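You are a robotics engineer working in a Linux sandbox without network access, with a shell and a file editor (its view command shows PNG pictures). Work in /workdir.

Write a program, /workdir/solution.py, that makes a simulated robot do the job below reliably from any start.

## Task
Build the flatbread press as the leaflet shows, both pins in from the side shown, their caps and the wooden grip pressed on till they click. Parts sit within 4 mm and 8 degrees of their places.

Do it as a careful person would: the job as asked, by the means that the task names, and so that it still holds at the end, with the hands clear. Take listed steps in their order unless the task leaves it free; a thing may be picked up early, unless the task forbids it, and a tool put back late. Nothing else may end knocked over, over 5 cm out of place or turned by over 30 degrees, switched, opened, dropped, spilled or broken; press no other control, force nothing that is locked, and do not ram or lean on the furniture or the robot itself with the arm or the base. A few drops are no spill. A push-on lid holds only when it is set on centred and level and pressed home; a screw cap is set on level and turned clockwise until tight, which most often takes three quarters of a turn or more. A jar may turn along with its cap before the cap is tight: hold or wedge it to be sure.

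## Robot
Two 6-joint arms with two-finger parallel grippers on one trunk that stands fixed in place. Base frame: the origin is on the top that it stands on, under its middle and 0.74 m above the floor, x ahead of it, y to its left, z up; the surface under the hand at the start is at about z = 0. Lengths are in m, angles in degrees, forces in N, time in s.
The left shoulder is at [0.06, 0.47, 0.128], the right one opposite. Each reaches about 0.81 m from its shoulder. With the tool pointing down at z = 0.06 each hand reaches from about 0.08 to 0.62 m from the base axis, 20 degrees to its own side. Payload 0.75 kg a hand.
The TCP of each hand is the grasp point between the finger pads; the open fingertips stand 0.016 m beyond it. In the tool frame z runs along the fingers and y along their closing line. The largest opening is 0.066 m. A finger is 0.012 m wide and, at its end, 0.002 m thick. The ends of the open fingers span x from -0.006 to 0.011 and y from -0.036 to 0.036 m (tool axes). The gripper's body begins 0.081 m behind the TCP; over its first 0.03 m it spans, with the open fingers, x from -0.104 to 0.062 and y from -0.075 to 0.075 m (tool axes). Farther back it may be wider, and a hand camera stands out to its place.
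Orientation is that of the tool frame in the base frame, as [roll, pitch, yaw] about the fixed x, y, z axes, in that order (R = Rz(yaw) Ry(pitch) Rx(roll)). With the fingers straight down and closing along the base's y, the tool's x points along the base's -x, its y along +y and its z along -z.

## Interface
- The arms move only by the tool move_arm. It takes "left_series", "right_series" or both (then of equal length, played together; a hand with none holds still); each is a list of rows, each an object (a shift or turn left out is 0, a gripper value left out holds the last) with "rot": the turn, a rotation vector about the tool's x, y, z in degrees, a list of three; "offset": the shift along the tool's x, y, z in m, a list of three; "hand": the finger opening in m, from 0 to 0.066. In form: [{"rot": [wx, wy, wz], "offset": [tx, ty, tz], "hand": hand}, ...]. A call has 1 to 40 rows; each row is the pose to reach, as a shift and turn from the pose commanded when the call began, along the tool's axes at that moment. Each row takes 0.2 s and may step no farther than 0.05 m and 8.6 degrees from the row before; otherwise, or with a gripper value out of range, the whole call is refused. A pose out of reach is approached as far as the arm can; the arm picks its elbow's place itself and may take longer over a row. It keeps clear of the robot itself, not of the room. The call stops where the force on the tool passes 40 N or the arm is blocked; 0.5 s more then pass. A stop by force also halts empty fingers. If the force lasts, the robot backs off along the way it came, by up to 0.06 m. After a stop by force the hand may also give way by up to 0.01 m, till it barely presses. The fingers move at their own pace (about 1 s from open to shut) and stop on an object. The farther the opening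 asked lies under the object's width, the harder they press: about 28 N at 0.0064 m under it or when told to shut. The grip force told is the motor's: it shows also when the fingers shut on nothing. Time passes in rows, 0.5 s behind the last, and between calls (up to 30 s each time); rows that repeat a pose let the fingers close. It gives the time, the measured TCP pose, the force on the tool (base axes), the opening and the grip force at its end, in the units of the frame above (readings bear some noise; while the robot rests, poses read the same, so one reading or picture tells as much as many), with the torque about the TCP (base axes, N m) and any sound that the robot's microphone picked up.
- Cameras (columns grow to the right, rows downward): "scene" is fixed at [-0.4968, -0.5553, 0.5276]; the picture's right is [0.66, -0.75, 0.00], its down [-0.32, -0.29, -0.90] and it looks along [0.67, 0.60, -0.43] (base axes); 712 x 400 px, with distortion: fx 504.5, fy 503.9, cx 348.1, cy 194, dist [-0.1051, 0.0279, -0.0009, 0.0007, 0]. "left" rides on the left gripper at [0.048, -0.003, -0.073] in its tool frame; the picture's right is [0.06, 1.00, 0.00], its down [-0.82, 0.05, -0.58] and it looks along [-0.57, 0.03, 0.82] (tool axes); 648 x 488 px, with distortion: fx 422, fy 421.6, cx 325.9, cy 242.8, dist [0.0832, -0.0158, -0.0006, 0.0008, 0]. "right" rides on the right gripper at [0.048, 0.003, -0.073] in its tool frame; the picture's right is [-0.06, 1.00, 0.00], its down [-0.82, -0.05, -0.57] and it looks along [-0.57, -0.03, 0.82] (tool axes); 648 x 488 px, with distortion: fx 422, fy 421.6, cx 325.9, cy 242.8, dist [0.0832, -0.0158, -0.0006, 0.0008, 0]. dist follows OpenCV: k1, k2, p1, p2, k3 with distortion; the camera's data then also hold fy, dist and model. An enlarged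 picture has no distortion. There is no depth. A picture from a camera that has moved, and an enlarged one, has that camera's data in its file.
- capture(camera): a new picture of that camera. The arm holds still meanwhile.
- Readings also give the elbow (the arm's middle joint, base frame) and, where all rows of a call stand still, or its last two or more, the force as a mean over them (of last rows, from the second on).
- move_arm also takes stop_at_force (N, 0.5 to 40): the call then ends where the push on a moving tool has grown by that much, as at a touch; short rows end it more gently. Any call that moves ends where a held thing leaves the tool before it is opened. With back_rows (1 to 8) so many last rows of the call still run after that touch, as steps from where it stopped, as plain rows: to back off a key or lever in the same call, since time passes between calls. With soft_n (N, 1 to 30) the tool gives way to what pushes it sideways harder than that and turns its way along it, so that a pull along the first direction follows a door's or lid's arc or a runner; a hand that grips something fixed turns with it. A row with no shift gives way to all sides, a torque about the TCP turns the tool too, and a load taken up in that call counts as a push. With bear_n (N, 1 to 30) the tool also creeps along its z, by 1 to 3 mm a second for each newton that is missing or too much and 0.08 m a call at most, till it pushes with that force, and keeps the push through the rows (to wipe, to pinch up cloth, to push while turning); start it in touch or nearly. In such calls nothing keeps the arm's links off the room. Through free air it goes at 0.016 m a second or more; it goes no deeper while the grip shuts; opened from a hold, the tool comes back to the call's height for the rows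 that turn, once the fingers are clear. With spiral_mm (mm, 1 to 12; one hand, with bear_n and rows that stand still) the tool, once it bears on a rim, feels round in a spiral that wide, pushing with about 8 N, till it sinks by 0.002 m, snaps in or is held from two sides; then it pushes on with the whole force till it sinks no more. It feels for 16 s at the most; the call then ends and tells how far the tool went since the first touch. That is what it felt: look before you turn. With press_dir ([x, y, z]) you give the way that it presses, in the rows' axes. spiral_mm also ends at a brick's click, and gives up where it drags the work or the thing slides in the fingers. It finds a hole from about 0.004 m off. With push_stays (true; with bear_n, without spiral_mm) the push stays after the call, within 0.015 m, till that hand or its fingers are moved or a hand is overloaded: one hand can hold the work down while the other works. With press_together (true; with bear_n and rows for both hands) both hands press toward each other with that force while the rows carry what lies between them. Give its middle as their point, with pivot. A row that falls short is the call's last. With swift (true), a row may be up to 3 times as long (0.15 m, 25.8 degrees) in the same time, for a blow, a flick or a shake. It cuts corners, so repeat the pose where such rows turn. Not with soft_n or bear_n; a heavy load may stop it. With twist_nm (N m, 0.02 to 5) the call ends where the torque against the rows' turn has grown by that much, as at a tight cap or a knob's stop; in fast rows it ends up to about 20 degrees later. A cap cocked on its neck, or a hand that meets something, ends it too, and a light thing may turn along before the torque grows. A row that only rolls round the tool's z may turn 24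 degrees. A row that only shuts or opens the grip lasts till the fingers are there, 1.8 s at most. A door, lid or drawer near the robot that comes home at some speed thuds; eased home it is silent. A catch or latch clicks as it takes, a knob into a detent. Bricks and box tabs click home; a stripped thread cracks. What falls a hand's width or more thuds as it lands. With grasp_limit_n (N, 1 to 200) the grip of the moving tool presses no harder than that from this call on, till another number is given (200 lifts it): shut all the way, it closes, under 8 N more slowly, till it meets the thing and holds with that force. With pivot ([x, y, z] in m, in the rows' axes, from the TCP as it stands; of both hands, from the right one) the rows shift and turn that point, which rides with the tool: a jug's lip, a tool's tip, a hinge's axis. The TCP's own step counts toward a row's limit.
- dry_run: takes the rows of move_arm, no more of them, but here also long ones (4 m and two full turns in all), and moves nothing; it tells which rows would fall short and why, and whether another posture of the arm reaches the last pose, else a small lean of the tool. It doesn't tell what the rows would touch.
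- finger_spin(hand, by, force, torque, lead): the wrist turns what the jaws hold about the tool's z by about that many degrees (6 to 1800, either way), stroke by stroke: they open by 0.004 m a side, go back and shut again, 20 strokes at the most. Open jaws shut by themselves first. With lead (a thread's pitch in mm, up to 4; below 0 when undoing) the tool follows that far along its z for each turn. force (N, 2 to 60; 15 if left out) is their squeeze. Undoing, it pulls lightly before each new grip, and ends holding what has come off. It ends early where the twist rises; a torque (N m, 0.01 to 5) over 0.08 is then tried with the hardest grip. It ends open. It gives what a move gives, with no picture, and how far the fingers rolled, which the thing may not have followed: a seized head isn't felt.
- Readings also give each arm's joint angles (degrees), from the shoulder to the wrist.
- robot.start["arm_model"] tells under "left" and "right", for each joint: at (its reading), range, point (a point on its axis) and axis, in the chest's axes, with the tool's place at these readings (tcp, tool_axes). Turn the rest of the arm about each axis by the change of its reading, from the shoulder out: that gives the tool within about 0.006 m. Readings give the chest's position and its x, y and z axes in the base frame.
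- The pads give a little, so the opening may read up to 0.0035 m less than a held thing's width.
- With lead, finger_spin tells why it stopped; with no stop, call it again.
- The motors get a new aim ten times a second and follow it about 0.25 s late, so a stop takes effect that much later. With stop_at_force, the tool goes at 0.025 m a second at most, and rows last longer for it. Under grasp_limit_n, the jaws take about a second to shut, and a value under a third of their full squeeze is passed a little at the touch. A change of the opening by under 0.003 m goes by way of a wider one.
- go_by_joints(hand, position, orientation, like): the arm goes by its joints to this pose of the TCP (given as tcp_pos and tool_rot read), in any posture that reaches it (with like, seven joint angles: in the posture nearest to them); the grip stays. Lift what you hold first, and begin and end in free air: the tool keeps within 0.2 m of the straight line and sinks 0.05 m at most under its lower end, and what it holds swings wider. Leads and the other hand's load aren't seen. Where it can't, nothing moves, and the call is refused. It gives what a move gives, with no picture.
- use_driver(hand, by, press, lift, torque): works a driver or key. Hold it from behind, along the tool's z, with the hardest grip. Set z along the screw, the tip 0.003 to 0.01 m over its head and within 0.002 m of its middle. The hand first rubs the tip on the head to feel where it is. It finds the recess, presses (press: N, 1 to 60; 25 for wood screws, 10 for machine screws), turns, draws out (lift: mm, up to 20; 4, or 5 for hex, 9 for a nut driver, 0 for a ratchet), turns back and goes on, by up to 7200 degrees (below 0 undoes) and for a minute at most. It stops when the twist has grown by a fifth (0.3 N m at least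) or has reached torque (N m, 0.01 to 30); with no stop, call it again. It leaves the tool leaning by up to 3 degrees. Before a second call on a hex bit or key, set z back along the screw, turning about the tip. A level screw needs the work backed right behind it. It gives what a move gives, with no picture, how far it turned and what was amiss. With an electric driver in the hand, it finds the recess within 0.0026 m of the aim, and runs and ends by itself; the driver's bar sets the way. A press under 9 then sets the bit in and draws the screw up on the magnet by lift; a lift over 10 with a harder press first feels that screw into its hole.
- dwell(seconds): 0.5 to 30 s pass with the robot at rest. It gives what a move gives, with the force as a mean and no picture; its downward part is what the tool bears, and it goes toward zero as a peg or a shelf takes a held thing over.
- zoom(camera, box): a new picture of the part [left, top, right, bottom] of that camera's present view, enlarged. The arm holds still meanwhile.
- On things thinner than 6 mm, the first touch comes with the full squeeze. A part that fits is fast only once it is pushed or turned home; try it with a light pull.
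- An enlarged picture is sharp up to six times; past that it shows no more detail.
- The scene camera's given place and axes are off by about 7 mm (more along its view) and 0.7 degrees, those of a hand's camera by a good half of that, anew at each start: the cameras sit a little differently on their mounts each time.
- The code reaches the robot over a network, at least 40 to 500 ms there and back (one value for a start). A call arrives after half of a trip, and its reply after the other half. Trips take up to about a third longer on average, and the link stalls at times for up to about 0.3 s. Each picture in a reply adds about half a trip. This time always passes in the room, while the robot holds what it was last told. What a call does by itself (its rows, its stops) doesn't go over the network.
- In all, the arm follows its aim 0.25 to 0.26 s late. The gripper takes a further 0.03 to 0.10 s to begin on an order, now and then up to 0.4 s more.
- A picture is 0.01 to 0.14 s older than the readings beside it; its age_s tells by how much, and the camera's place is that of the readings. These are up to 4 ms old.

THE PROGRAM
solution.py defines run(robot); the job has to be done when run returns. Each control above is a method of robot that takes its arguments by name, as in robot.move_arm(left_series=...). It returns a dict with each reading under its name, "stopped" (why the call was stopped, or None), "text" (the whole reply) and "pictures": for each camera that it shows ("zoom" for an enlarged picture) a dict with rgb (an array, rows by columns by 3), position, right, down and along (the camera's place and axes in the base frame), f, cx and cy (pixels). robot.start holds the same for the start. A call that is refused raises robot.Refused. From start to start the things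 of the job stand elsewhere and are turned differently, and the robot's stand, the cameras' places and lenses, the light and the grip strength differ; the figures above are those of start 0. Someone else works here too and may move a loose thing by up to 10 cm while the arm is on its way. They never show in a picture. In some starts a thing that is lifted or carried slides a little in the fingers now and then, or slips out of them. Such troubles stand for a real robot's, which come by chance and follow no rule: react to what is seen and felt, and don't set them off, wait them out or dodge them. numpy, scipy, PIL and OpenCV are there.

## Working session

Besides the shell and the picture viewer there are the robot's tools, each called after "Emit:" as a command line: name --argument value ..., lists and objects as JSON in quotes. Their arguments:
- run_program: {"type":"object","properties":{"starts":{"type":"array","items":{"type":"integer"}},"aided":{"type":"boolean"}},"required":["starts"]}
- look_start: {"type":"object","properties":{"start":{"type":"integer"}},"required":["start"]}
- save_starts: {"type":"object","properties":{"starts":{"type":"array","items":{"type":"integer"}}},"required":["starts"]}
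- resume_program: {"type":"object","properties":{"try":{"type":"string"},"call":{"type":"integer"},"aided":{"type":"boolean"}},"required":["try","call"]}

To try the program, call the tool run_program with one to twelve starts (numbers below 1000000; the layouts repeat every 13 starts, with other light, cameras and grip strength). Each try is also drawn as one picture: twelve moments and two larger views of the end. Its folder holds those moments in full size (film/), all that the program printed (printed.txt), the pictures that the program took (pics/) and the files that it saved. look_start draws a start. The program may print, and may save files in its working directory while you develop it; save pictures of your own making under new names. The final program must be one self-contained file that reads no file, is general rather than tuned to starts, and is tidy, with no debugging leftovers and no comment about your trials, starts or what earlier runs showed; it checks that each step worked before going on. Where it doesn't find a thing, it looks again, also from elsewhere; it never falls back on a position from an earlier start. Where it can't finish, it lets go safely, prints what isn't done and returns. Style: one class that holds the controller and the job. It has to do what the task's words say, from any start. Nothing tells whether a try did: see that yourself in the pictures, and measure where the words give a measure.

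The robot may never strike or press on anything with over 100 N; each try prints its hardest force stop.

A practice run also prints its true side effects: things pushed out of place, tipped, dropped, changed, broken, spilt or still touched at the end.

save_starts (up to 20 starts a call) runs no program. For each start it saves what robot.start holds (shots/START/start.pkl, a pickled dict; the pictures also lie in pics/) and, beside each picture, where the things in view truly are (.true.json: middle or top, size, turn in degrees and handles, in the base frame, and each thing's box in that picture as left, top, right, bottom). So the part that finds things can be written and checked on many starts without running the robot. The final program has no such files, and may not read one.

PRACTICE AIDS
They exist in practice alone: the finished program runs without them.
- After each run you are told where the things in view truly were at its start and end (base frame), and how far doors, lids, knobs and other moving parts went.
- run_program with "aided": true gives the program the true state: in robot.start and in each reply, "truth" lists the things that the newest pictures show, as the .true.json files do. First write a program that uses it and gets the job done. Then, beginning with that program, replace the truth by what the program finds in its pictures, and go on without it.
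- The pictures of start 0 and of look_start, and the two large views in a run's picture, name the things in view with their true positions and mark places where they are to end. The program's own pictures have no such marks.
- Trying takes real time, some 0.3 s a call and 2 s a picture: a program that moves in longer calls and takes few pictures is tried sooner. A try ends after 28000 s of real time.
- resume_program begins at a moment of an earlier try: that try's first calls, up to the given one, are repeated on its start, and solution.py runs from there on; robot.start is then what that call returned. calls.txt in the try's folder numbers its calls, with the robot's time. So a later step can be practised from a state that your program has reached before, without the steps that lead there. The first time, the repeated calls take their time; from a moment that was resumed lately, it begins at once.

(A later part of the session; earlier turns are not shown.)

```bash
cd /workdir; cat dev/p3_vision.py dev/p4_parts.py dev/par.py dev/basic.py dev/mont.py
```

```text
# ---------------------------------------------------------------- pictures

def make_view(picture, rig, rig_pose):
    """A picture with its lens, and its camera's place on the rig (a hand or the room) that carries it."""
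    u, _, vt = np.linalg.svd(np.c_[picture["right"], picture["down"], picture["along"]])
    image = cv2.GaussianBlur(picture["rgb"].astype(np.float32), (0, 0), 0.8)
    return Bag(rig=rig, mount=inv(rig_pose) @ pose(picture["position"], u @ vt), image=image, rgb=picture['rgb'], size=image.shape[1::-1],
               focal=np.array([picture["f"], picture.get("fy", picture["f"])]),
               centre=np.array([picture["cx"], picture["cy"]]), dist=np.array(picture.get("dist", np.zeros(5)), float))


def tones(rgb):
    """Lightness, redness and blueness on a scale on which shadows count for little."""
    return np.log(rgb + 20) @ np.array([[25, 130, 0], [25, -130, -130], [25, 0, 130]], np.float32)


def project(view, points):
    """Pixels of points given in the camera's frame."""
    flat = np.clip(points[..., :2] / np.maximum(points[..., 2:], 1e-3), -1.3, 1.3)
    x, y = flat[..., 0], flat[..., 1]
    k1, k2, p1, p2, k3 = view.dist
    r2 = x * x + y * y
    gain = 1 + r2 * (k1 + r2 * (k2 + r2 * k3))
    bent = np.stack([x * gain + 2 * p1 * x * y + p2 * (r2 + 2 * x * x),
                     y * gain + 2 * p2 * x * y + p1 * (r2 + 2 * y * y)], -1)
    return bent * view.focal + view.centre


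def inside(view, pixels, margin=3):
    return ((pixels > margin) & (pixels < np.array(view.size) - 1 - margin)).all(-1)


def sample(image, pixels):
    pixels = np.asarray(pixels, np.float32)
    return cv2.remap(image, pixels[..., 0], pixels[..., 1], cv2.INTER_LINEAR, borderMode=cv2.BORDER_REPLICATE)


def hidden(form, eye, points, margin=0.0, owner=None):
    """Which of the points (in the shape's frame) lie behind one of its solids."""
    result = np.zeros(len(points), bool)
    for k, piece in form.solids:
        start = piece.planes[:, :3] @ eye + piece.planes[:, 3] - margin
        slope = (points - eye) @ piece.planes[:, :3].T
        crossing = -start / np.where(np.abs(slope) < 1e-12, 1e-12, slope)
        enter = np.where(slope < 0, crossing, 0).max(1)
        leave = np.where(slope < 0, 1, crossing).min(1)
        result |= (enter < np.minimum(leave, 1)) & (True if owner is None else owner != k)
    return result


def outline(form, view, placed, others=(), most=260):
    """The shape's edge points that the camera sees; poses are in the camera's frame."""
    eye = inv(placed)[:3, 3]
    ray = unit(eye - form.core)
    face1, face2 = (form.n1 * ray).sum(1), (form.n2 * ray).sum(1)
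    border = face1 * face2 <= 0
    index = np.flatnonzero(border | (form.sharp & (np.minimum(face1, face2) > 0.12)))
    index = index[inside(view, project(view, apply(placed, form.core[index])))]
    index = index[(np.arange(len(index)) * 0.618034) % 1 < 1.5 * most / max(len(index), 1)]
    middle = unit(form.n1[index] + form.n2[index])
    side = unit(np.cross(form.tangent[index], ray[index]))
    side *= np.where((side * middle).sum(1) < 0, -1, 1)[:, None]
    points = form.core[index] + form.rounding[index, None] * np.where(border[index, None], side, middle)
    seen = ~hidden(form, eye, points + 0.2 * MM * middle, 0.1 * MM, form.owner[index])
    for other, where, margin in others:
        seen &= ~hidden(other, inv(where)[:3, 3], apply(inv(where) @ placed, points), margin)
    index, points, side = index[seen], points[seen], side[seen]
    pixels = project(view, apply(placed, points))
    normal = unit(project(view, apply(placed, points + 1e-4 * form.tangent[index])) - pixels)[:, ::-1] * (1, -1)
    outward = project(view, apply(placed, points + 1e-4 * side)) - pixels
    normal *= np.where((normal * outward).sum(1) < 0, -1, 1)[:, None]
    return Bag(index=index, points=points, pixels=pixels, normal=normal, border=border[index],
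               trust=form.trust[index] * np.where(border[index], 1.0, 0.4))


def find_edges(view, edge, reach):
    """The three best steps of colour across each edge point: their offsets in pixels and their strengths."""
    offsets = np.arange(-reach - 3, reach + 4)
    along = edge.normal[:, ::-1] * (1, -1)
    line = edge.pixels[:, None] + offsets[:, None] * edge.normal[:, None]
    profile = sum(sample(view.image, line + k * along[:, None]) for k in (-3, -1.5, 0, 1.5, 3)) / 5
    shade = tones(profile)
    step = np.linalg.norm(shade[:, 2:] - shade[:, :-2], axis=2) * inside(view, line[:, 1:-1], 0)
    here = step[:, 2:-2]
    strength = np.where((here >= step[:, 1:-3]) & (here > step[:, 3:-1]), here, 0)
    best = np.argsort(-strength, axis=1)[:, :3]
    strength = np.take_along_axis(strength, best, 1)
    worth = np.clip((strength - 2.5) / 9, 0, 1) * (strength / np.maximum(strength[:, :1], 1e-6)) ** 0.75
    window = best[..., None] + np.arange(5)
    rise = ((profile[:, 2:] - profile[:, :-2]) ** 2).sum(2)[np.arange(len(line))[:, None, None], window] ** 1.5 + 1e-6
    return (rise * offsets[1 + window]).sum(2) / rise.sum(2), worth


def fit_poses(poses, bodies, views, ties, reaches):
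    """Moves the named poses till the bodies' edges lie on those in the pictures.

    bodies: (pose name, shape, margin); a body with a margin only hides others.
    ties: (name, parent name or None, expected pose in the parent, spread).
    reaches: how far to look for an edge in each round, in mm.
    Gives the poses, each body's share of matched edge points, and the covariance.
    """
    poses, column = dict(poses), {name: 6 * k for k, name in enumerate(poses)}
    for reach_mm in reaches:
        groups = []
        for view in views:
            camera = inv(poses[view.rig] @ view.mount)
            for body in bodies:
                name, form, margin = body
                if margin is not None:
                    continue
                others = [(b[1], camera @ poses[b[0]], b[2] or 0.3 * MM) for b in bodies if b is not body]
                edge = outline(form, view, camera @ poses[name], others)
                if len(edge.points) > 5:
                    scale = view.focal[0] * MM / np.median(apply(camera @ poses[name], edge.points)[:, 2])
                    reach = int(np.clip(reach_mm * scale, 3, 70))
                    groups.append((view, name, edge, scale, reach, *find_edges(view, edge, reach)))
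        for narrow in (0.6, 0.4, 0.25, 0.17):
            H, g = np.zeros((6 * len(poses),) * 2), np.zeros(6 * len(poses))
            matched = {name: np.zeros(2) for name, _, margin in bodies if margin is None}
            for view, name, edge, scale, reach, offsets, worth in groups:
                placed = inv(poses[view.rig] @ view.mount) @ poses[name]
                points = apply(placed, edge.points)
                miss = offsets - ((project(view, points) - edge.pixels) * edge.normal).sum(1)[:, None]
                noise = np.hypot(0.4, 0.12 * scale)
                weight = worth / (1 + (miss / max(narrow * reach, 1.5 * noise)) ** 2) ** 2
                pick = np.arange(len(miss)), weight.argmax(1)
                matched[name] += (edge.trust @ ((worth[pick] > 0.15) & (np.abs(miss[pick]) < 3 * noise)),
                                  edge.trust.sum())
                weight = weight[pick] * edge.trust * min(1, 60 / len(miss)) / noise ** 2
                pull = np.c_[edge.normal, -(edge.normal * points[:, :2]).sum(1) / points[:, 2]] * view.focal[0] / points[:, 2:]
                J = np.zeros((len(miss), len(g)))
                for key, frame, sign in ((name, placed, 1), (view.rig, inv(view.mount), -1)):
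                    local = pull @ frame[:3, :3]
                    J[:, column[key]:column[key] + 6] += sign * np.c_[local, np.cross(apply(inv(frame), points), local)]
                H += J.T @ (J * weight[:, None])
                g += J.T @ (weight * miss[pick])
            for name, parent, expected, sigma in ties:
                relative = inv(poses[parent]) @ poses[name] if parent else poses[name]
                J = np.zeros((6, len(g)))
                J[:, column[name]:column[name] + 6] = np.eye(6)
                if parent:
                    J[:, column[parent]:column[parent] + 6] = -adjoint(inv(relative))
                error = inv(expected) @ relative
                J[:3] = error[:3, :3] @ J[:3]
                weight = np.linalg.inv(sigma) if np.ndim(sigma) == 2 else np.diag(sigma ** -2.0)
                H += J.T @ weight @ J
                g -= J.T @ weight @ to_twist(error)
            step = np.linalg.solve(H, g)
            poses = {name: T @ from_twist(step[column[name]:column[name] + 6]) for name, T in poses.items()}
    covariance = np.linalg.inv(H)
    return Bag(poses=poses, match={name: hits / max(total, 8) for name, (hits, total) in matched.items()},
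               covariance={name: covariance[k:k + 6, k:k + 6] for name, k in column.items()})


def edge_maps(view, shrink):
    """For eight directions, how clearly an edge runs near each pixel of the shrunk picture."""
    small = tones(cv2.resize(view.image, None, fx=1 / shrink, fy=1 / shrink, interpolation=cv2.INTER_AREA))
    gx, gy = (cv2.Sobel(small, cv2.CV_32F, *order, scale=0.25) for order in ((1, 0), (0, 1)))
    maps = []
    for angle in np.arange(8) * np.pi / 8:
        across = np.linalg.norm(gx * np.cos(angle) + gy * np.sin(angle), axis=2)
        along = np.linalg.norm(gy * np.cos(angle) - gx * np.sin(angle), axis=2)
        clear = np.sqrt(np.clip((across - 1.5 * along - 3) / 50, 0, 1)).astype(np.float32)
        maps.append(cv2.GaussianBlur(cv2.dilate(clear, np.ones((3, 3))), (0, 0), 1.0))
    return np.array(maps)


def best_slide(maps, shrink, edge, radius):
    """The shift in pixels, up to the radius, that lays an outline best on the picture's edges, and its score."""
    r = int(radius / shrink) + 1
    padded = np.pad(maps, ((0, 0), (r, r + 1), (r, r + 1)))
    total = np.zeros((2 * r + 1, 2 * r + 1), np.float32)
    directions = np.round(np.arctan2(edge.normal[:, 1], edge.normal[:, 0]) * 8 / np.pi).astype(int) % 8
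    for k, (u, v), trust in zip(directions, (edge.pixels / shrink).astype(int), edge.trust):
        total += trust * padded[k, v:v + 2 * r + 1, u:u + 2 * r + 1]
    v, u = np.unravel_index(total.argmax(), total.shape)
    return np.array([u - r, v - r]) * shrink, total.max() / max(edge.trust.sum(), 8)


# ---------------------------------------------------------------- the parts and the hand (mm)
# Each part's x is its working direction: to the low fork, the lug, the peg, the tip or the bore's mouth.

FORK = 96.8
LOW_HOLE, HIGH_HOLE, LUG_HOLE = 34.7, 54.1, 14.7


def base_shape():
    pieces = [lathe([(8, 78), (10, 80), (18, 80), (20, 78)], 96, "z", trust=0.6)]
    for end, height in ((1, LOW_HOLE), (-1, HIGH_HOLE)):
        pieces.append(block((end * 70, end * 108), (-15.7, 15.7), (8.5, 18), trust=0.3))
        for side in (1, -1):
            pieces.append(block((end * 85, end * 108.6), (side * 9, side * 19.9), (8, height + 11.8)))
            pieces.append(rim((end * FORK, side * 19.9, height), (0, side, 0), 4.5))
    return shape(*pieces)


def plate_shape():
    return shape(lathe([(0, 75.5), (0.5, 76), (4.4, 76), (4.9, 75.5)], 96, "z"), block((-50.3, 106.8), (-8, 8), (3, 26)),
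                 *[rim((FORK, 8 * side, LUG_HOLE), (0, side, 0), 4.5) for side in (1, -1)])


def lever_shape():
    return shape(block((-10.6, 209.4), (-8, 8), (-8, 8)), lathe([(209.4, 3.7), (210.8, 5.1), (234, 5.1), (235.4, 3.7)], 32),
                 *[rim((0, 8 * side, 0), (0, side, 0), 4.6) for side in (1, -1)])


def pin_shape():
    return shape(lathe([(-8, 8.6), (-6.6, 10), (6.6, 10), (8, 8.6)], 32), lathe([(8, 2.8), (9, 3.8), (61, 3.8), (62, 2.8)], 32))


def socket_shape(half, groove, radius, bore, chamfer):
    """An eight-sided cap or grip: a solid piece and a bored piece with a groove between them."""
    pieces = [lathe([(a, radius - c), (a + c, radius), (b - c, radius), (b, radius - c)], 8)
              for a, b, c in ((-half, groove, chamfer), (groove, half, 0.7))]
    return shape(*pieces, rim((half, 0, 0), (1, 0, 0), bore, 8))


def finger_shape(opening, spacing=50):
    """Both fingers at an opening in metres, in the tool's frame."""
    pieces = []
    for side in (1, -1):
        tip = [(x, side * (opening / MM / 2 + y), 16) for x in (-3.9, 6) for y in (-0.1, 1.8)]
        root = [(x, side * (opening / MM / 2 + y), -45) for x in (-26.6, 18) for y in (6.3, 29)]
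        knuckle = [(x, side * (opening / MM / 2 + y), z) for y in (9, 45) for x, z in ((16, -33), (25, -45), (25, -70), (0, -70))]
        pieces += [solid(tip + root), solid(knuckle, trust=0.0)]
    return shape(*pieces, spacing=spacing)


SHAPES = {"base": base_shape(), "plate": plate_shape(), "lever": lever_shape(), "pin": pin_shape(),
          "cap": socket_shape(9, -2.2, 10.55, 4.45, 0.6), "grip": socket_shape(34, 6.6, 13, 5.75, 1.4)}
import sys,pickle,json
sys.path.insert(0,'/workdir/dev')
exec(open('/workdir/dev/p1_geom.py').read()); exec(open('/workdir/dev/p2_arm.py').read()); exec(open('/workdir/dev/p3_vision.py').read())
def draw(view,poses,bodies,up=1):
    im=cv2.resize((255*(view.rgb/255)**0.75).astype(np.uint8),None,fx=up,fy=up,interpolation=cv2.INTER_CUBIC)
    cam=inv(poses[view.rig]@view.mount)
    for body in bodies:
        n,f,m=body
        if m is not None: continue
        e=outline(f,view,cam@poses[n],[(b[1],cam@poses[b[0]],b[2] or 0.0003) for b in bodies if b is not body],most=500)
        for p,b in zip(e.pixels,e.border):
            cv2.circle(im,tuple(int(round(c*16)) for c in (p+0.5)*up-0.5),12,(0,255,0) if b else (255,0,255),-1,cv2.LINE_AA,4)
    return im
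def sheet(ims,cols,path='/tmp/m.png',w=None):
    if w: ims=[cv2.resize(i,(w,int(i.shape[0]*w/i.shape[1])),interpolation=cv2.INTER_AREA) for i in ims]
    h=max(i.shape[0] for i in ims); w=max(i.shape[1] for i in ims)
    W=np.zeros((h*((len(ims)+cols-1)//cols),w*cols,3),np.uint8)
    for k,i in enumerate(ims): W[k//cols*h:k//cols*h+i.shape[0],k%cols*w:k%cols*w+i.shape[1]]=i
    cv2.imwrite(path,W[...,::-1])
def finger(p,s,w):
    pts=[(x,s*(w/2+y),z) for xs,ys,z in (((p['tx0'],p['tx1']),(p['ty0'],p['ty1']),p['tz']),((p['rx0'],p['rx1']),(p['ry0'],p['ry1']),-45)) for x in xs for y in ys]
    return solid(pts)
FING=dict(tx0=-6,tx1=6,ty0=0,ty1=2,tz=16,rx0=-30,rx1=30,ry0=0,ry1=20)
def fingers(p,w): return shape(finger(p,1,w),finger(p,-1,w))
exec(open('/workdir/dev/p4_parts.py').read())
def calib(v,h,w):
    F=finger_shape(w,0.97); F.trust=F.trust*(F.core[:,2]>-0.03); F.sharp[:]=False
    best=None
    for z in (0,-6,6):
        r=fit_poses({h:np.eye(4),'f':shift(-0.7*z*MM,0,z*MM)},[('f',F,None)],[v],[(h,None,np.eye(4),spread(.01,.01)),('f',None,np.eye(4),spread(4,.25))],[8,5,3,2,1])
        if best is None or r.match['f']>best.match['f']: best=r
    return best.poses['f'],best.match['f']
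import numpy as np, pickle, os, time
from scipy.spatial.transform import Rotation as Rot
def T_of(p,R):
    T=np.eye(4); T[:3,:3]=R; T[:3,3]=p; return T
def tool(yaw,tilt=0,roll=0):
    # camera looks toward heading yaw; tilt leans the fingers forward
    return Rot.from_euler('z',yaw,degrees=True).as_matrix()@Rot.from_euler('x',roll,degrees=True).as_matrix()@Rot.from_euler('y',-tilt,degrees=True).as_matrix()@np.diag([-1.,1,-1])
class B:
    def __init__(s,robot):
        s.r=robot; s.last=robot.start; s.log=[]
    def keep(s,r,name=''):
        if 'left_tcp_pos' in r: s.last=r
        s.log.append((name,r)); return r
    def pose(s,h):
        return T_of(s.last[h+'_tcp_pos'],Rot.from_euler('xyz',s.last[h+'_tool_rot'],degrees=True).as_matrix())
    def go(s,h,p,R,hand=None,step=0.03,**kw):
        T=s.pose(h); d=T[:3,:3].T@(np.array(p)-T[:3,3]); w=Rot.from_matrix(T[:3,:3].T@R).as_rotvec(degrees=True)
        n=int(max(1,np.ceil(np.linalg.norm(d)/step),np.ceil(np.linalg.norm(w)/8)))
        rows=[dict(rot=list(map(float,w*k/n)),offset=list(map(float,d*k/n))) for k in range(1,n+1)]
        if hand is not None:
            for r in rows: r['hand']=hand
        r=s.keep(s.r.move_arm(**{h+'_series':rows},**kw),'move')
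        T=s.pose(h)
        if r['stopped']: print(h,'goal',np.round(p,3),'err mm',np.round((T[:3,3]-p)*1000,1),'deg',np.round(Rot.from_matrix(T[:3,:3]@R.T).as_rotvec(degrees=True),1),'F',r[h+'_contact_force'],r['stopped'],list(r['pictures']),r['t'])
        return r
    def save(s):
        pickle.dump(s.log,open('log.pkl','wb'))
import sys
from PIL import Image, ImageDraw
def mont(fs,out,cols=2,w=648):
    ims=[Image.open(f).convert('RGB') for f in fs]
    ims=[i.resize((w,int(i.height*w/i.width)),Image.LANCZOS) if i.width!=w else i for i in ims]
    h=max(i.height for i in ims); rows=(len(ims)+cols-1)//cols
    W=Image.new('RGB',(w*cols,h*rows))
    for k,(f,i) in enumerate(zip(fs,ims)):
        ImageDraw.Draw(i).text((4,4),f.split('/')[-1],fill=(255,0,255))
        W.paste(i,((k%cols)*w,(k//cols)*h))
    W.save(out)
if __name__=='__main__':
    mont(sys.argv[3:],'/tmp/m.png',int(sys.argv[1]),int(sys.argv[2]))
```

View /workdir/start0/pics/000_scene.png

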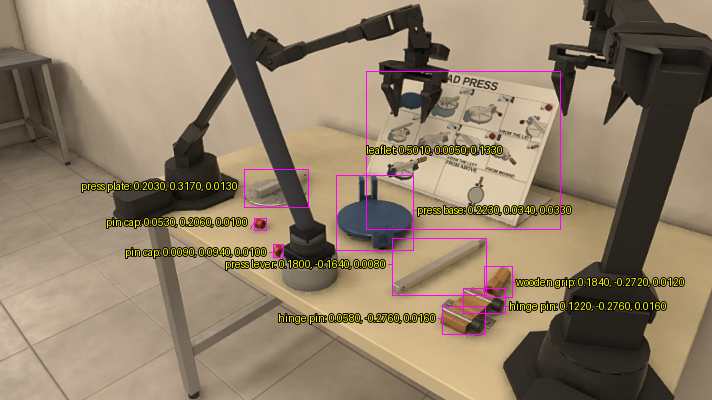

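```bash
cd /workdir; cat solution.py; cat dev/a_dead.py dev/a_steps.py dev/a_room.py dev/a_true.py; ls runs/003_start3/pics | head -50
```

```text
import sys; sys.path.insert(0,'/workdir/dev')
from basic import B,tool
exec(open('/workdir/dev/par.py').read())
def run(robot):
    b=B(robot)
    try: go(robot,b)
    finally: b.save()
def go(robot,b):
    b.keep(robot.start,'start')
    base=[t for t in robot.start['truth'] if t['name']=='press base'][0]; c=np.array(base['centre'])
    def look(h,target,yaw,tilt,dist,roll=0):
        R=tool(yaw,tilt,roll); al=R@np.array([-0.57,0,0.82]); cam=np.array(target)-al*dist
        p=cam-R@np.array([0.048,0,-0.073])
        r=b.go(h,p,R); r=b.keep(robot.capture(camera=h),'cap')
        t=[t for t in r['truth'] if t['name']=='press base']
        if t: c[:]=t[0]['centre']
    def steps(h,seq,pic):
        ch=make_chain(robot.start,h)
        for k,s in enumerate(seq):
            q=np.array(b.last[h+'_joint angles'])[ch.used]*DEG
            J=forward(ch,q)[1]; dq=np.ones(6)*s*DEG; tw=J@dq
            r=b.keep(robot.move_arm(**{h+'_series':[dict(offset=list(map(float,tw[:3]*a)),rot=list(map(float,tw[3:]*a/DEG))) for a in ((1,) if abs(s)<1.5 else (.33,.67,1))]}),('step',h,s))
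            if k%pic==pic-1: b.keep(robot.capture(camera=h),'cap')
    for h,s in (('right',1),('left',-1)):
        b.go('left' if s>0 else 'right',[0.3,0.33*s,0.22],tool(0,0))
        look(h,c,90*s,10,0.26)
        steps(h,[0.25]*12+[-0.25]*16+[0.25]*12,2)
        b.keep(robot.dwell(seconds=5),('step',h,0))
        steps(h,[-2.5,0.5,0.5,0.5,0.5,0.5,0.5,-3,3,-1,-1,-1],3)
        for yaw,tilt,dist,roll in ((90,0,0.3,0),(60,20,0.24,0),(120,20,0.24,0),(90,30,0.26,0),(30,0,0.26,20),(150,0,0.26,-20),(90,-15,0.28,0),(100,10,0.22,25),(80,10,0.22,-25),(45,10,0.3,0),(135,10,0.3,0),(90,10,0.36,0)):
            look(h,c,yaw*s,tilt,dist,roll*s)
    b.save()
exec(open('/workdir/dev/par.py').read())
np.set_printoptions(suppress=True,linewidth=200)
for run in ('007_start2','007_start16'):
  L=pickle.load(open('runs/'+run+'/log.pkl','rb')); st=L[0][1]
  for h0 in('right','left'):
    ch=make_chain(st,h0); cum=0; R=[]
    for n,r in L:
        if type(n) is tuple and n[1]==h0:
            cum+=n[2]; T=read_pose(r,h0); q=np.array(r[h0+'_joint angles'])[ch.used]; J=forward(ch,q*DEG)[1]
            tau=J.T@np.r_[T[:3,:3].T@r[h0+'_contact_force'],T[:3,:3].T@r[h0+'_moment']]
            R.append(np.r_[cum-q,tau])
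    R=np.array(R); up=np.r_[R[7:12],R[35:40]]; dn=R[19:28]
    d=(up.mean(0)-dn.mean(0))/2; print(run,h0,'d',d[:6].round(2),'tau',d[6:].round(2),'kp',(-d[6:]/d[:6]).round(1),'scatter',dn[:,:6].std(0).round(2),'mid',((up.mean(0)+dn.mean(0))/2)[6:].round(1))
L=pickle.load(open('runs/005_start3/log.pkl','rb')); ims=[]
hand=shape(block((-26,26),(-75,75),(-100,-62),0),block((-104,-48),(-24,24),(-140,-90),0),block((38,62),(-11,11),(-92,-66),0),block((-40,22),(-24,24),(-150,-100),0),block((-22,22),(-36,36),(-225,-150),0))
for n,r in L:
    if n=='move': last=r
    if n=='scene':
        v=make_view(r['pictures']['zoom'],'room',np.eye(4)); v.image=v.image
        T=read_pose(last,'right'); F=finger_shape(0.066,1); F.sharp[:]=False
        rr=fit_poses({'room':np.eye(4),'f':T},[('f',F,None)],[v],[('room',None,np.eye(4),spread(.01,.01)),('f',None,T,spread(8,1))],[15,10,6,4,2])
        v.rgb=(255*(v.rgb/255)**0.7).astype(np.uint8)
        ims.append(draw(v,rr.poses,[('f',hand,None),('f',F,None)],2)[:760,250:1100])
sheet(ims,2,w=750)
exec(open('/workdir/dev/par.py').read())
import glob
np.set_printoptions(suppress=True,linewidth=200)
L=pickle.load(open(sys.argv[1]+'/log.pkl','rb')); st=L[0][1]; h0=sys.argv[2]
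ch=make_chain(st,h0); cum=0; q0=None
for n,r in L:
    if n=='move' and q0 is None: last=r
    if type(n) is tuple and n[1]==h0:
        if q0 is None: q0=solve_joints(ch,read_pose(last,h0),np.array(last[h0+'_joint angles'])[ch.used]*DEG)
        cum+=n[2]; T=read_pose(r,h0); q=solve_joints(ch,T,q0); J=forward(ch,q)[1]
        tau=J.T@np.r_[T[:3,:3].T@r[h0+'_contact_force'],T[:3,:3].T@r[h0+'_moment']]
        print('%5.2f'%cum,((q-q0)/DEG).round(2),tau.round(2))
exec(open('/workdir/dev/par.py').read())
def tube(a,b,r):
    ang=np.arange(16)*np.pi/8; return solid([(p[0]+r*np.cos(t),p[1]+r*np.sin(t),p[2]) for p in(a,b) for t in ang])
room=shape(tube((0,0,0),(0,0,42),50),tube((0,0,42),(0,0,110),36),tube((0,0,110),(-130,0,600),20),*[tube((60,s*470,z0),(60,s*470,z1),r) for s in(1,-1) for z0,z1,r in((0,15,120),(15,80,72),(80,150,55))])
leaf=shape(solid([(-96,y,0) for y in(-210,210)]+[(96,y,z) for y in(-210,210) for z in (0,265)]))
ims=[]
for n in(0,11,9,1):
    s=pickle.load(open(f'shots/{n}/start.pkl','rb')); v=make_view(s['pictures']['scene'],'room',np.eye(4))
    t=[t for t in json.load(open(f'shots/{n}/pics/000_scene.true.json'))['things'] if t['name']=='leaflet']
    P={'room':np.eye(4)}; B=[('room',room,None)]
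    if t: P['l']=on_table(*t[0]['centre'][:2],t[0]['yaw']+90); B.append(('l',leaf,None))
    ims.append(draw(v,P,B))
sheet(ims,2,'/tmp/m1.png')
exec(open('/workdir/dev/par.py').read())
np.set_printoptions(suppress=True,linewidth=200)
run=sys.argv[1]; L=pickle.load(open(run+'/log.pkl','rb')); st=L[0][1]
cal={}
for h in('left','right'):
    cal[h],m=calib(make_view(st['pictures'][h],h,read_pose(st,h)),h,st[h+'_grip_width']); print(h,(to_twist(cal[h])*1000).round(1),m)
t=[t for t in st['truth'] if t['name']=='press base'][0]; W=on_table(*t['centre'][:2],t['yaw']+90)
FF=finger_shape(0.066); f=SHAPES['base']; out=[]; rng=np.random.default_rng(0); D={h:np.eye(4) for h in cal}
for n,r in L[1:]:
    if n!='cap': last=r; ln=n; continue
    h=list(r['pictures'])[0]; Tr=read_pose(last,h); v=make_view(r['pictures'][h],h,Tr)
    v0=make_view(st['pictures'][h],h,read_pose(st,h))
    Tc=Tr@v.mount@inv(v0.mount); v.mount=inv(cal[h])@v0.mount
    T=inv(Tc@D[h])@W; cam=inv(v.mount); e=outline(f,v,cam@T,[(FF,cam,0.001)]); sc=v.focal[0]*MM/0.26
    d,s=best_slide(edge_maps(v,1.5),1.5,e,25*sc)
    T=v.mount@pose(rotation=cv2.Rodrigues(np.array([-d[1],d[0],0.])/v.focal[0])[0])@cam@T; best=None
    for k in range(6):
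        T1=T@from_twist(rng.normal(size=6)*spread(2,2)*(k>0))
        rr=fit_poses({h:np.eye(4),'f':T1},[('f',f,None),(h,FF,0.001)],[v],[(h,None,np.eye(4),spread(.01,.01)),('f',None,T,spread(8,3))],[6,4,3,2,1])
        if best is None or rr.match['f']>best.match['f']: best=rr
    Tt=W@inv(best.poses['f']); D[h]=inv(Tc)@Tt
    out.append(dict(h=h,n=ln,Tr=Tr,Tc=Tc,Tt=Tt,r={k:x for k,x in last.items() if k!='pictures'},m=best.match['f'],cov=best.covariance['f'],W=W))
    tw=to_twist(D[h]); print(h[0],ln if type(ln) is str else ln[2],last[h+'_joint angles'],(tw[:3]*1000).round(1),(tw[3:]/DEG).round(2),round(best.match['f'],2),(to_twist(inv(Tr)@Tc)[:3]*1000).round(1)) if len(sys.argv)>2 and h==sys.argv[2] else 0
pickle.dump(({k:x for k,x in st.items() if k!='pictures'},out),open(run+'/true.pkl','wb'))
000_left.json
000_left.png
000_right.json
000_right.png
000_scene.json
000_scene.png
001_zoom.json
001_zoom.png
002_zoom.json
002_zoom.png
003_zoom.json
003_zoom.png
004_zoom.json
004_zoom.png
005_zoom.json
005_zoom.png
006_zoom.json
006_zoom.png
007_zoom.json
007_zoom.png
```

```bash
cd /workdir; cat shots/3/pics/000_scene.true.json | head -120; ls shots/3 shots/3/pics; python3 -c "
import pickle
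s=pickle.load(open('shots/3/start.pkl','rb'))
print(s.keys()); print(s['text']); print(s['arm_model'])"
```

```text
{"time_s": 0.0, "things": [{"name": "press base", "centre": [0.191, -0.023, 0.033], "size": [0.16, 0.217, 0.066], "yaw": -96.0, "tilt": 0, "foot_top_z": [0.0, 0.066], "box": [357, 210, 458, 261]}, {"name": "press plate", "centre": [0.26, 0.329, 0.013], "size": [0.152, 0.182, 0.026], "yaw": -103.0, "tilt": 0, "foot_top_z": [0.0, 0.026], "box": [317, 176, 369, 201]}, {"name": "press lever", "centre": [0.124, -0.165, 0.008], "size": [0.016, 0.016, 0.246], "yaw": -100.0, "tilt": 90, "foot_top_z": [0.0, 0.016], "box": [370, 261, 493, 303]}, {"name": "hinge pin", "centre": [0.058, -0.276, 0.016], "size": [0.02, 0.02, 0.07], "yaw": 0.0, "tilt": 90, "foot_top_z": [0.004, 0.028], "box": [439, 305, 481, 335]}, {"name": "hinge pin", "centre": [0.122, -0.276, 0.016], "size": [0.02, 0.02, 0.07], "yaw": 0.0, "tilt": 90, "foot_top_z": [0.004, 0.028], "box": [468, 292, 509, 319]}, {"name": "wooden grip", "centre": [0.341, -0.208, 0.012], "size": [0.026, 0.026, 0.068], "yaw": -97.0, "tilt": 90, "foot_top_z": [-0.005, 0.029], "box": [515, 241, 550, 263]}, {"name": "pin cap", "centre": [0.03, 0.128, 0.01], "size": [0.021, 0.021, 0.018], "yaw": -42.0, "tilt": 90, "foot_top_z": [-0.004, 0.023], "box": [294, 229, 303, 240]}, {"name": "pin cap", "centre": [0.147, 0.188, 0.01], "size": [0.021, 0.021, 0.018], "yaw": -20.0, "tilt": 90, "foot_top_z": [-0.004, 0.023], "box": [327, 207, 335, 215]}]}shots/3:
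pics
start.pkl

shots/3/pics:
000_left.json
000_left.png
000_left.true.json
000_right.json
000_right.png
000_right.true.json
000_scene.json
000_scene.png
000_scene.true.json
dict_keys(['stopped', 'text', 't', 'left_tcp_pos', 'left_tool_rot', 'left_contact_force', 'left_moment', 'left_grip_width', 'left_grip_force', 'left_joint angles', 'left_elbow', 'right_tcp_pos', 'right_tool_rot', 'right_contact_force', 'right_moment', 'right_grip_width', 'right_grip_force', 'right_joint angles', 'right_elbow', 'chest position', 'chest axes', 'pictures', 'arm_model'])
t: 0.0
left_tcp_pos: [0.3947, 0.4705, 0.2023]
left_tool_rot: [-180.0, -1.1, 179.8]
left_contact_force: [0.4, -0.1, 0.3]
left_moment: [-0.03, 0.06, 0.0]
left_grip_width: 0.0659
left_grip_force: 0.1
left_joint angles: [-0.1, -3.7, 0.0, 99.4, 0.0, 85.5, -0.4]
left_elbow: [0.1, 0.4699, 0.4287]
right_tcp_pos: [0.2536, -0.3711, 0.3341]
right_tool_rot: [-179.6, -0.7, -179.9]
right_contact_force: [0.6, -0.1, -0.1]
right_moment: [0.04, 0.04, 0.02]
right_grip_width: 0.0661
right_grip_force: 0.0
right_joint angles: [27.1, -22.6, 0.0, 91.9, 0.0, 111.5, 26.9]
right_elbow: [0.0069, -0.4981, 0.4299]
chest position: [-0.0, 0.0001, 0.128]
chest axes: [[1.0, -0.0004, 0.0], [0.0004, 1.0, 0.0], [0.0, 0.0, 1.0]]
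{'left': {'at': [-0.09, -3.75, 0.0, 99.38, -0.01, 85.48, -0.35], 'range': [[-175.0, 175.0], [-104.0, 70.0], [0.0, 0.0], [2.0, 178.0], [-175.0, 175.0], [-105.0, 126.0], [-175.0, 175.0]], 'point': [[0.06, 0.47, -0.048], [0.06, 0.47, 0.0], [0.06, 0.47, 0.0], [0.0998, 0.4701, 0.3033], [0.2988, 0.4704, 0.2837], [0.3984, 0.4705, 0.2739], [0.3963, 0.4705, 0.1691]], 'axis': [[0.0, 0.0, -1.0], [-0.0016, 1.0, 0.0], [0.0, 0.0, 0.0], [-0.0016, 1.0, 0.0], [-0.9952, -0.0016, 0.0981], [-0.0016, 1.0, 0.0001], [0.0194, -0.0001, 0.9998]], 'slides': [False, False, False, False, False, False, False], 'tcp': [0.3946, 0.4705, 0.0742], 'tool_axes': [[-0.9998, 0.0038, 0.0186], [0.0038, 1.0, 0.0], [-0.0186, 0.0001, -0.9998]]}, 'right': {'at': [27.06, -22.58, 0.0, 91.91, 0.0, 111.53, 26.93], 'range': [[-175.0, 175.0], [-104.0, 70.0], [0.0, 0.0], [2.0, 178.0], [-175.0, 175.0], [-105.0, 126.0], [-175.0, 175.0]], 'point': [[0.06, -0.47, -0.048], [0.06, -0.47, 0.0], [0.06, -0.47, 0.0], [0.0064, -0.4974, 0.2999], [0.173, -0.4123, 0.3705], [0.2563, -0.3697, 0.4058], [0.2549, -0.3704, 0.3011]], 'axis': [[0.0, 0.0, 1.0], [-0.4549, 0.8905, 0.0], [0.0, 0.0, 0.0], [-0.4549, 0.8905, 0.0], [0.8332, 0.4256, 0.353], [-0.4549, 0.8906, 0.0], [-0.0133, -0.0068, -0.9999]], 'slides': [False, False, False, False, False, False, False], 'tcp': [0.2537, -0.3711, 0.2061], 'tool_axes': [[-0.9999, -0.0015, 0.0125], [-0.0015, 1.0, -0.0068], [-0.0125, -0.0068, -0.9999]]}}
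```

```bash
cd /workdir; python3 dev/mont.py 2 760 runs/003_start3/pics/001_zoom.png runs/003_start3/pics/002_zoom.png runs/003_start3/pics/003_zoom.png runs/003_start3/pics/004_zoom.png; cp /tmp/m.png /tmp/m2.png; python3 dev/mont.py 4 400 shots/{0,1,2,3,4,5,6,7,8,9,10,11,12}/pics/000_scene.png
```

```text
(no output)
```

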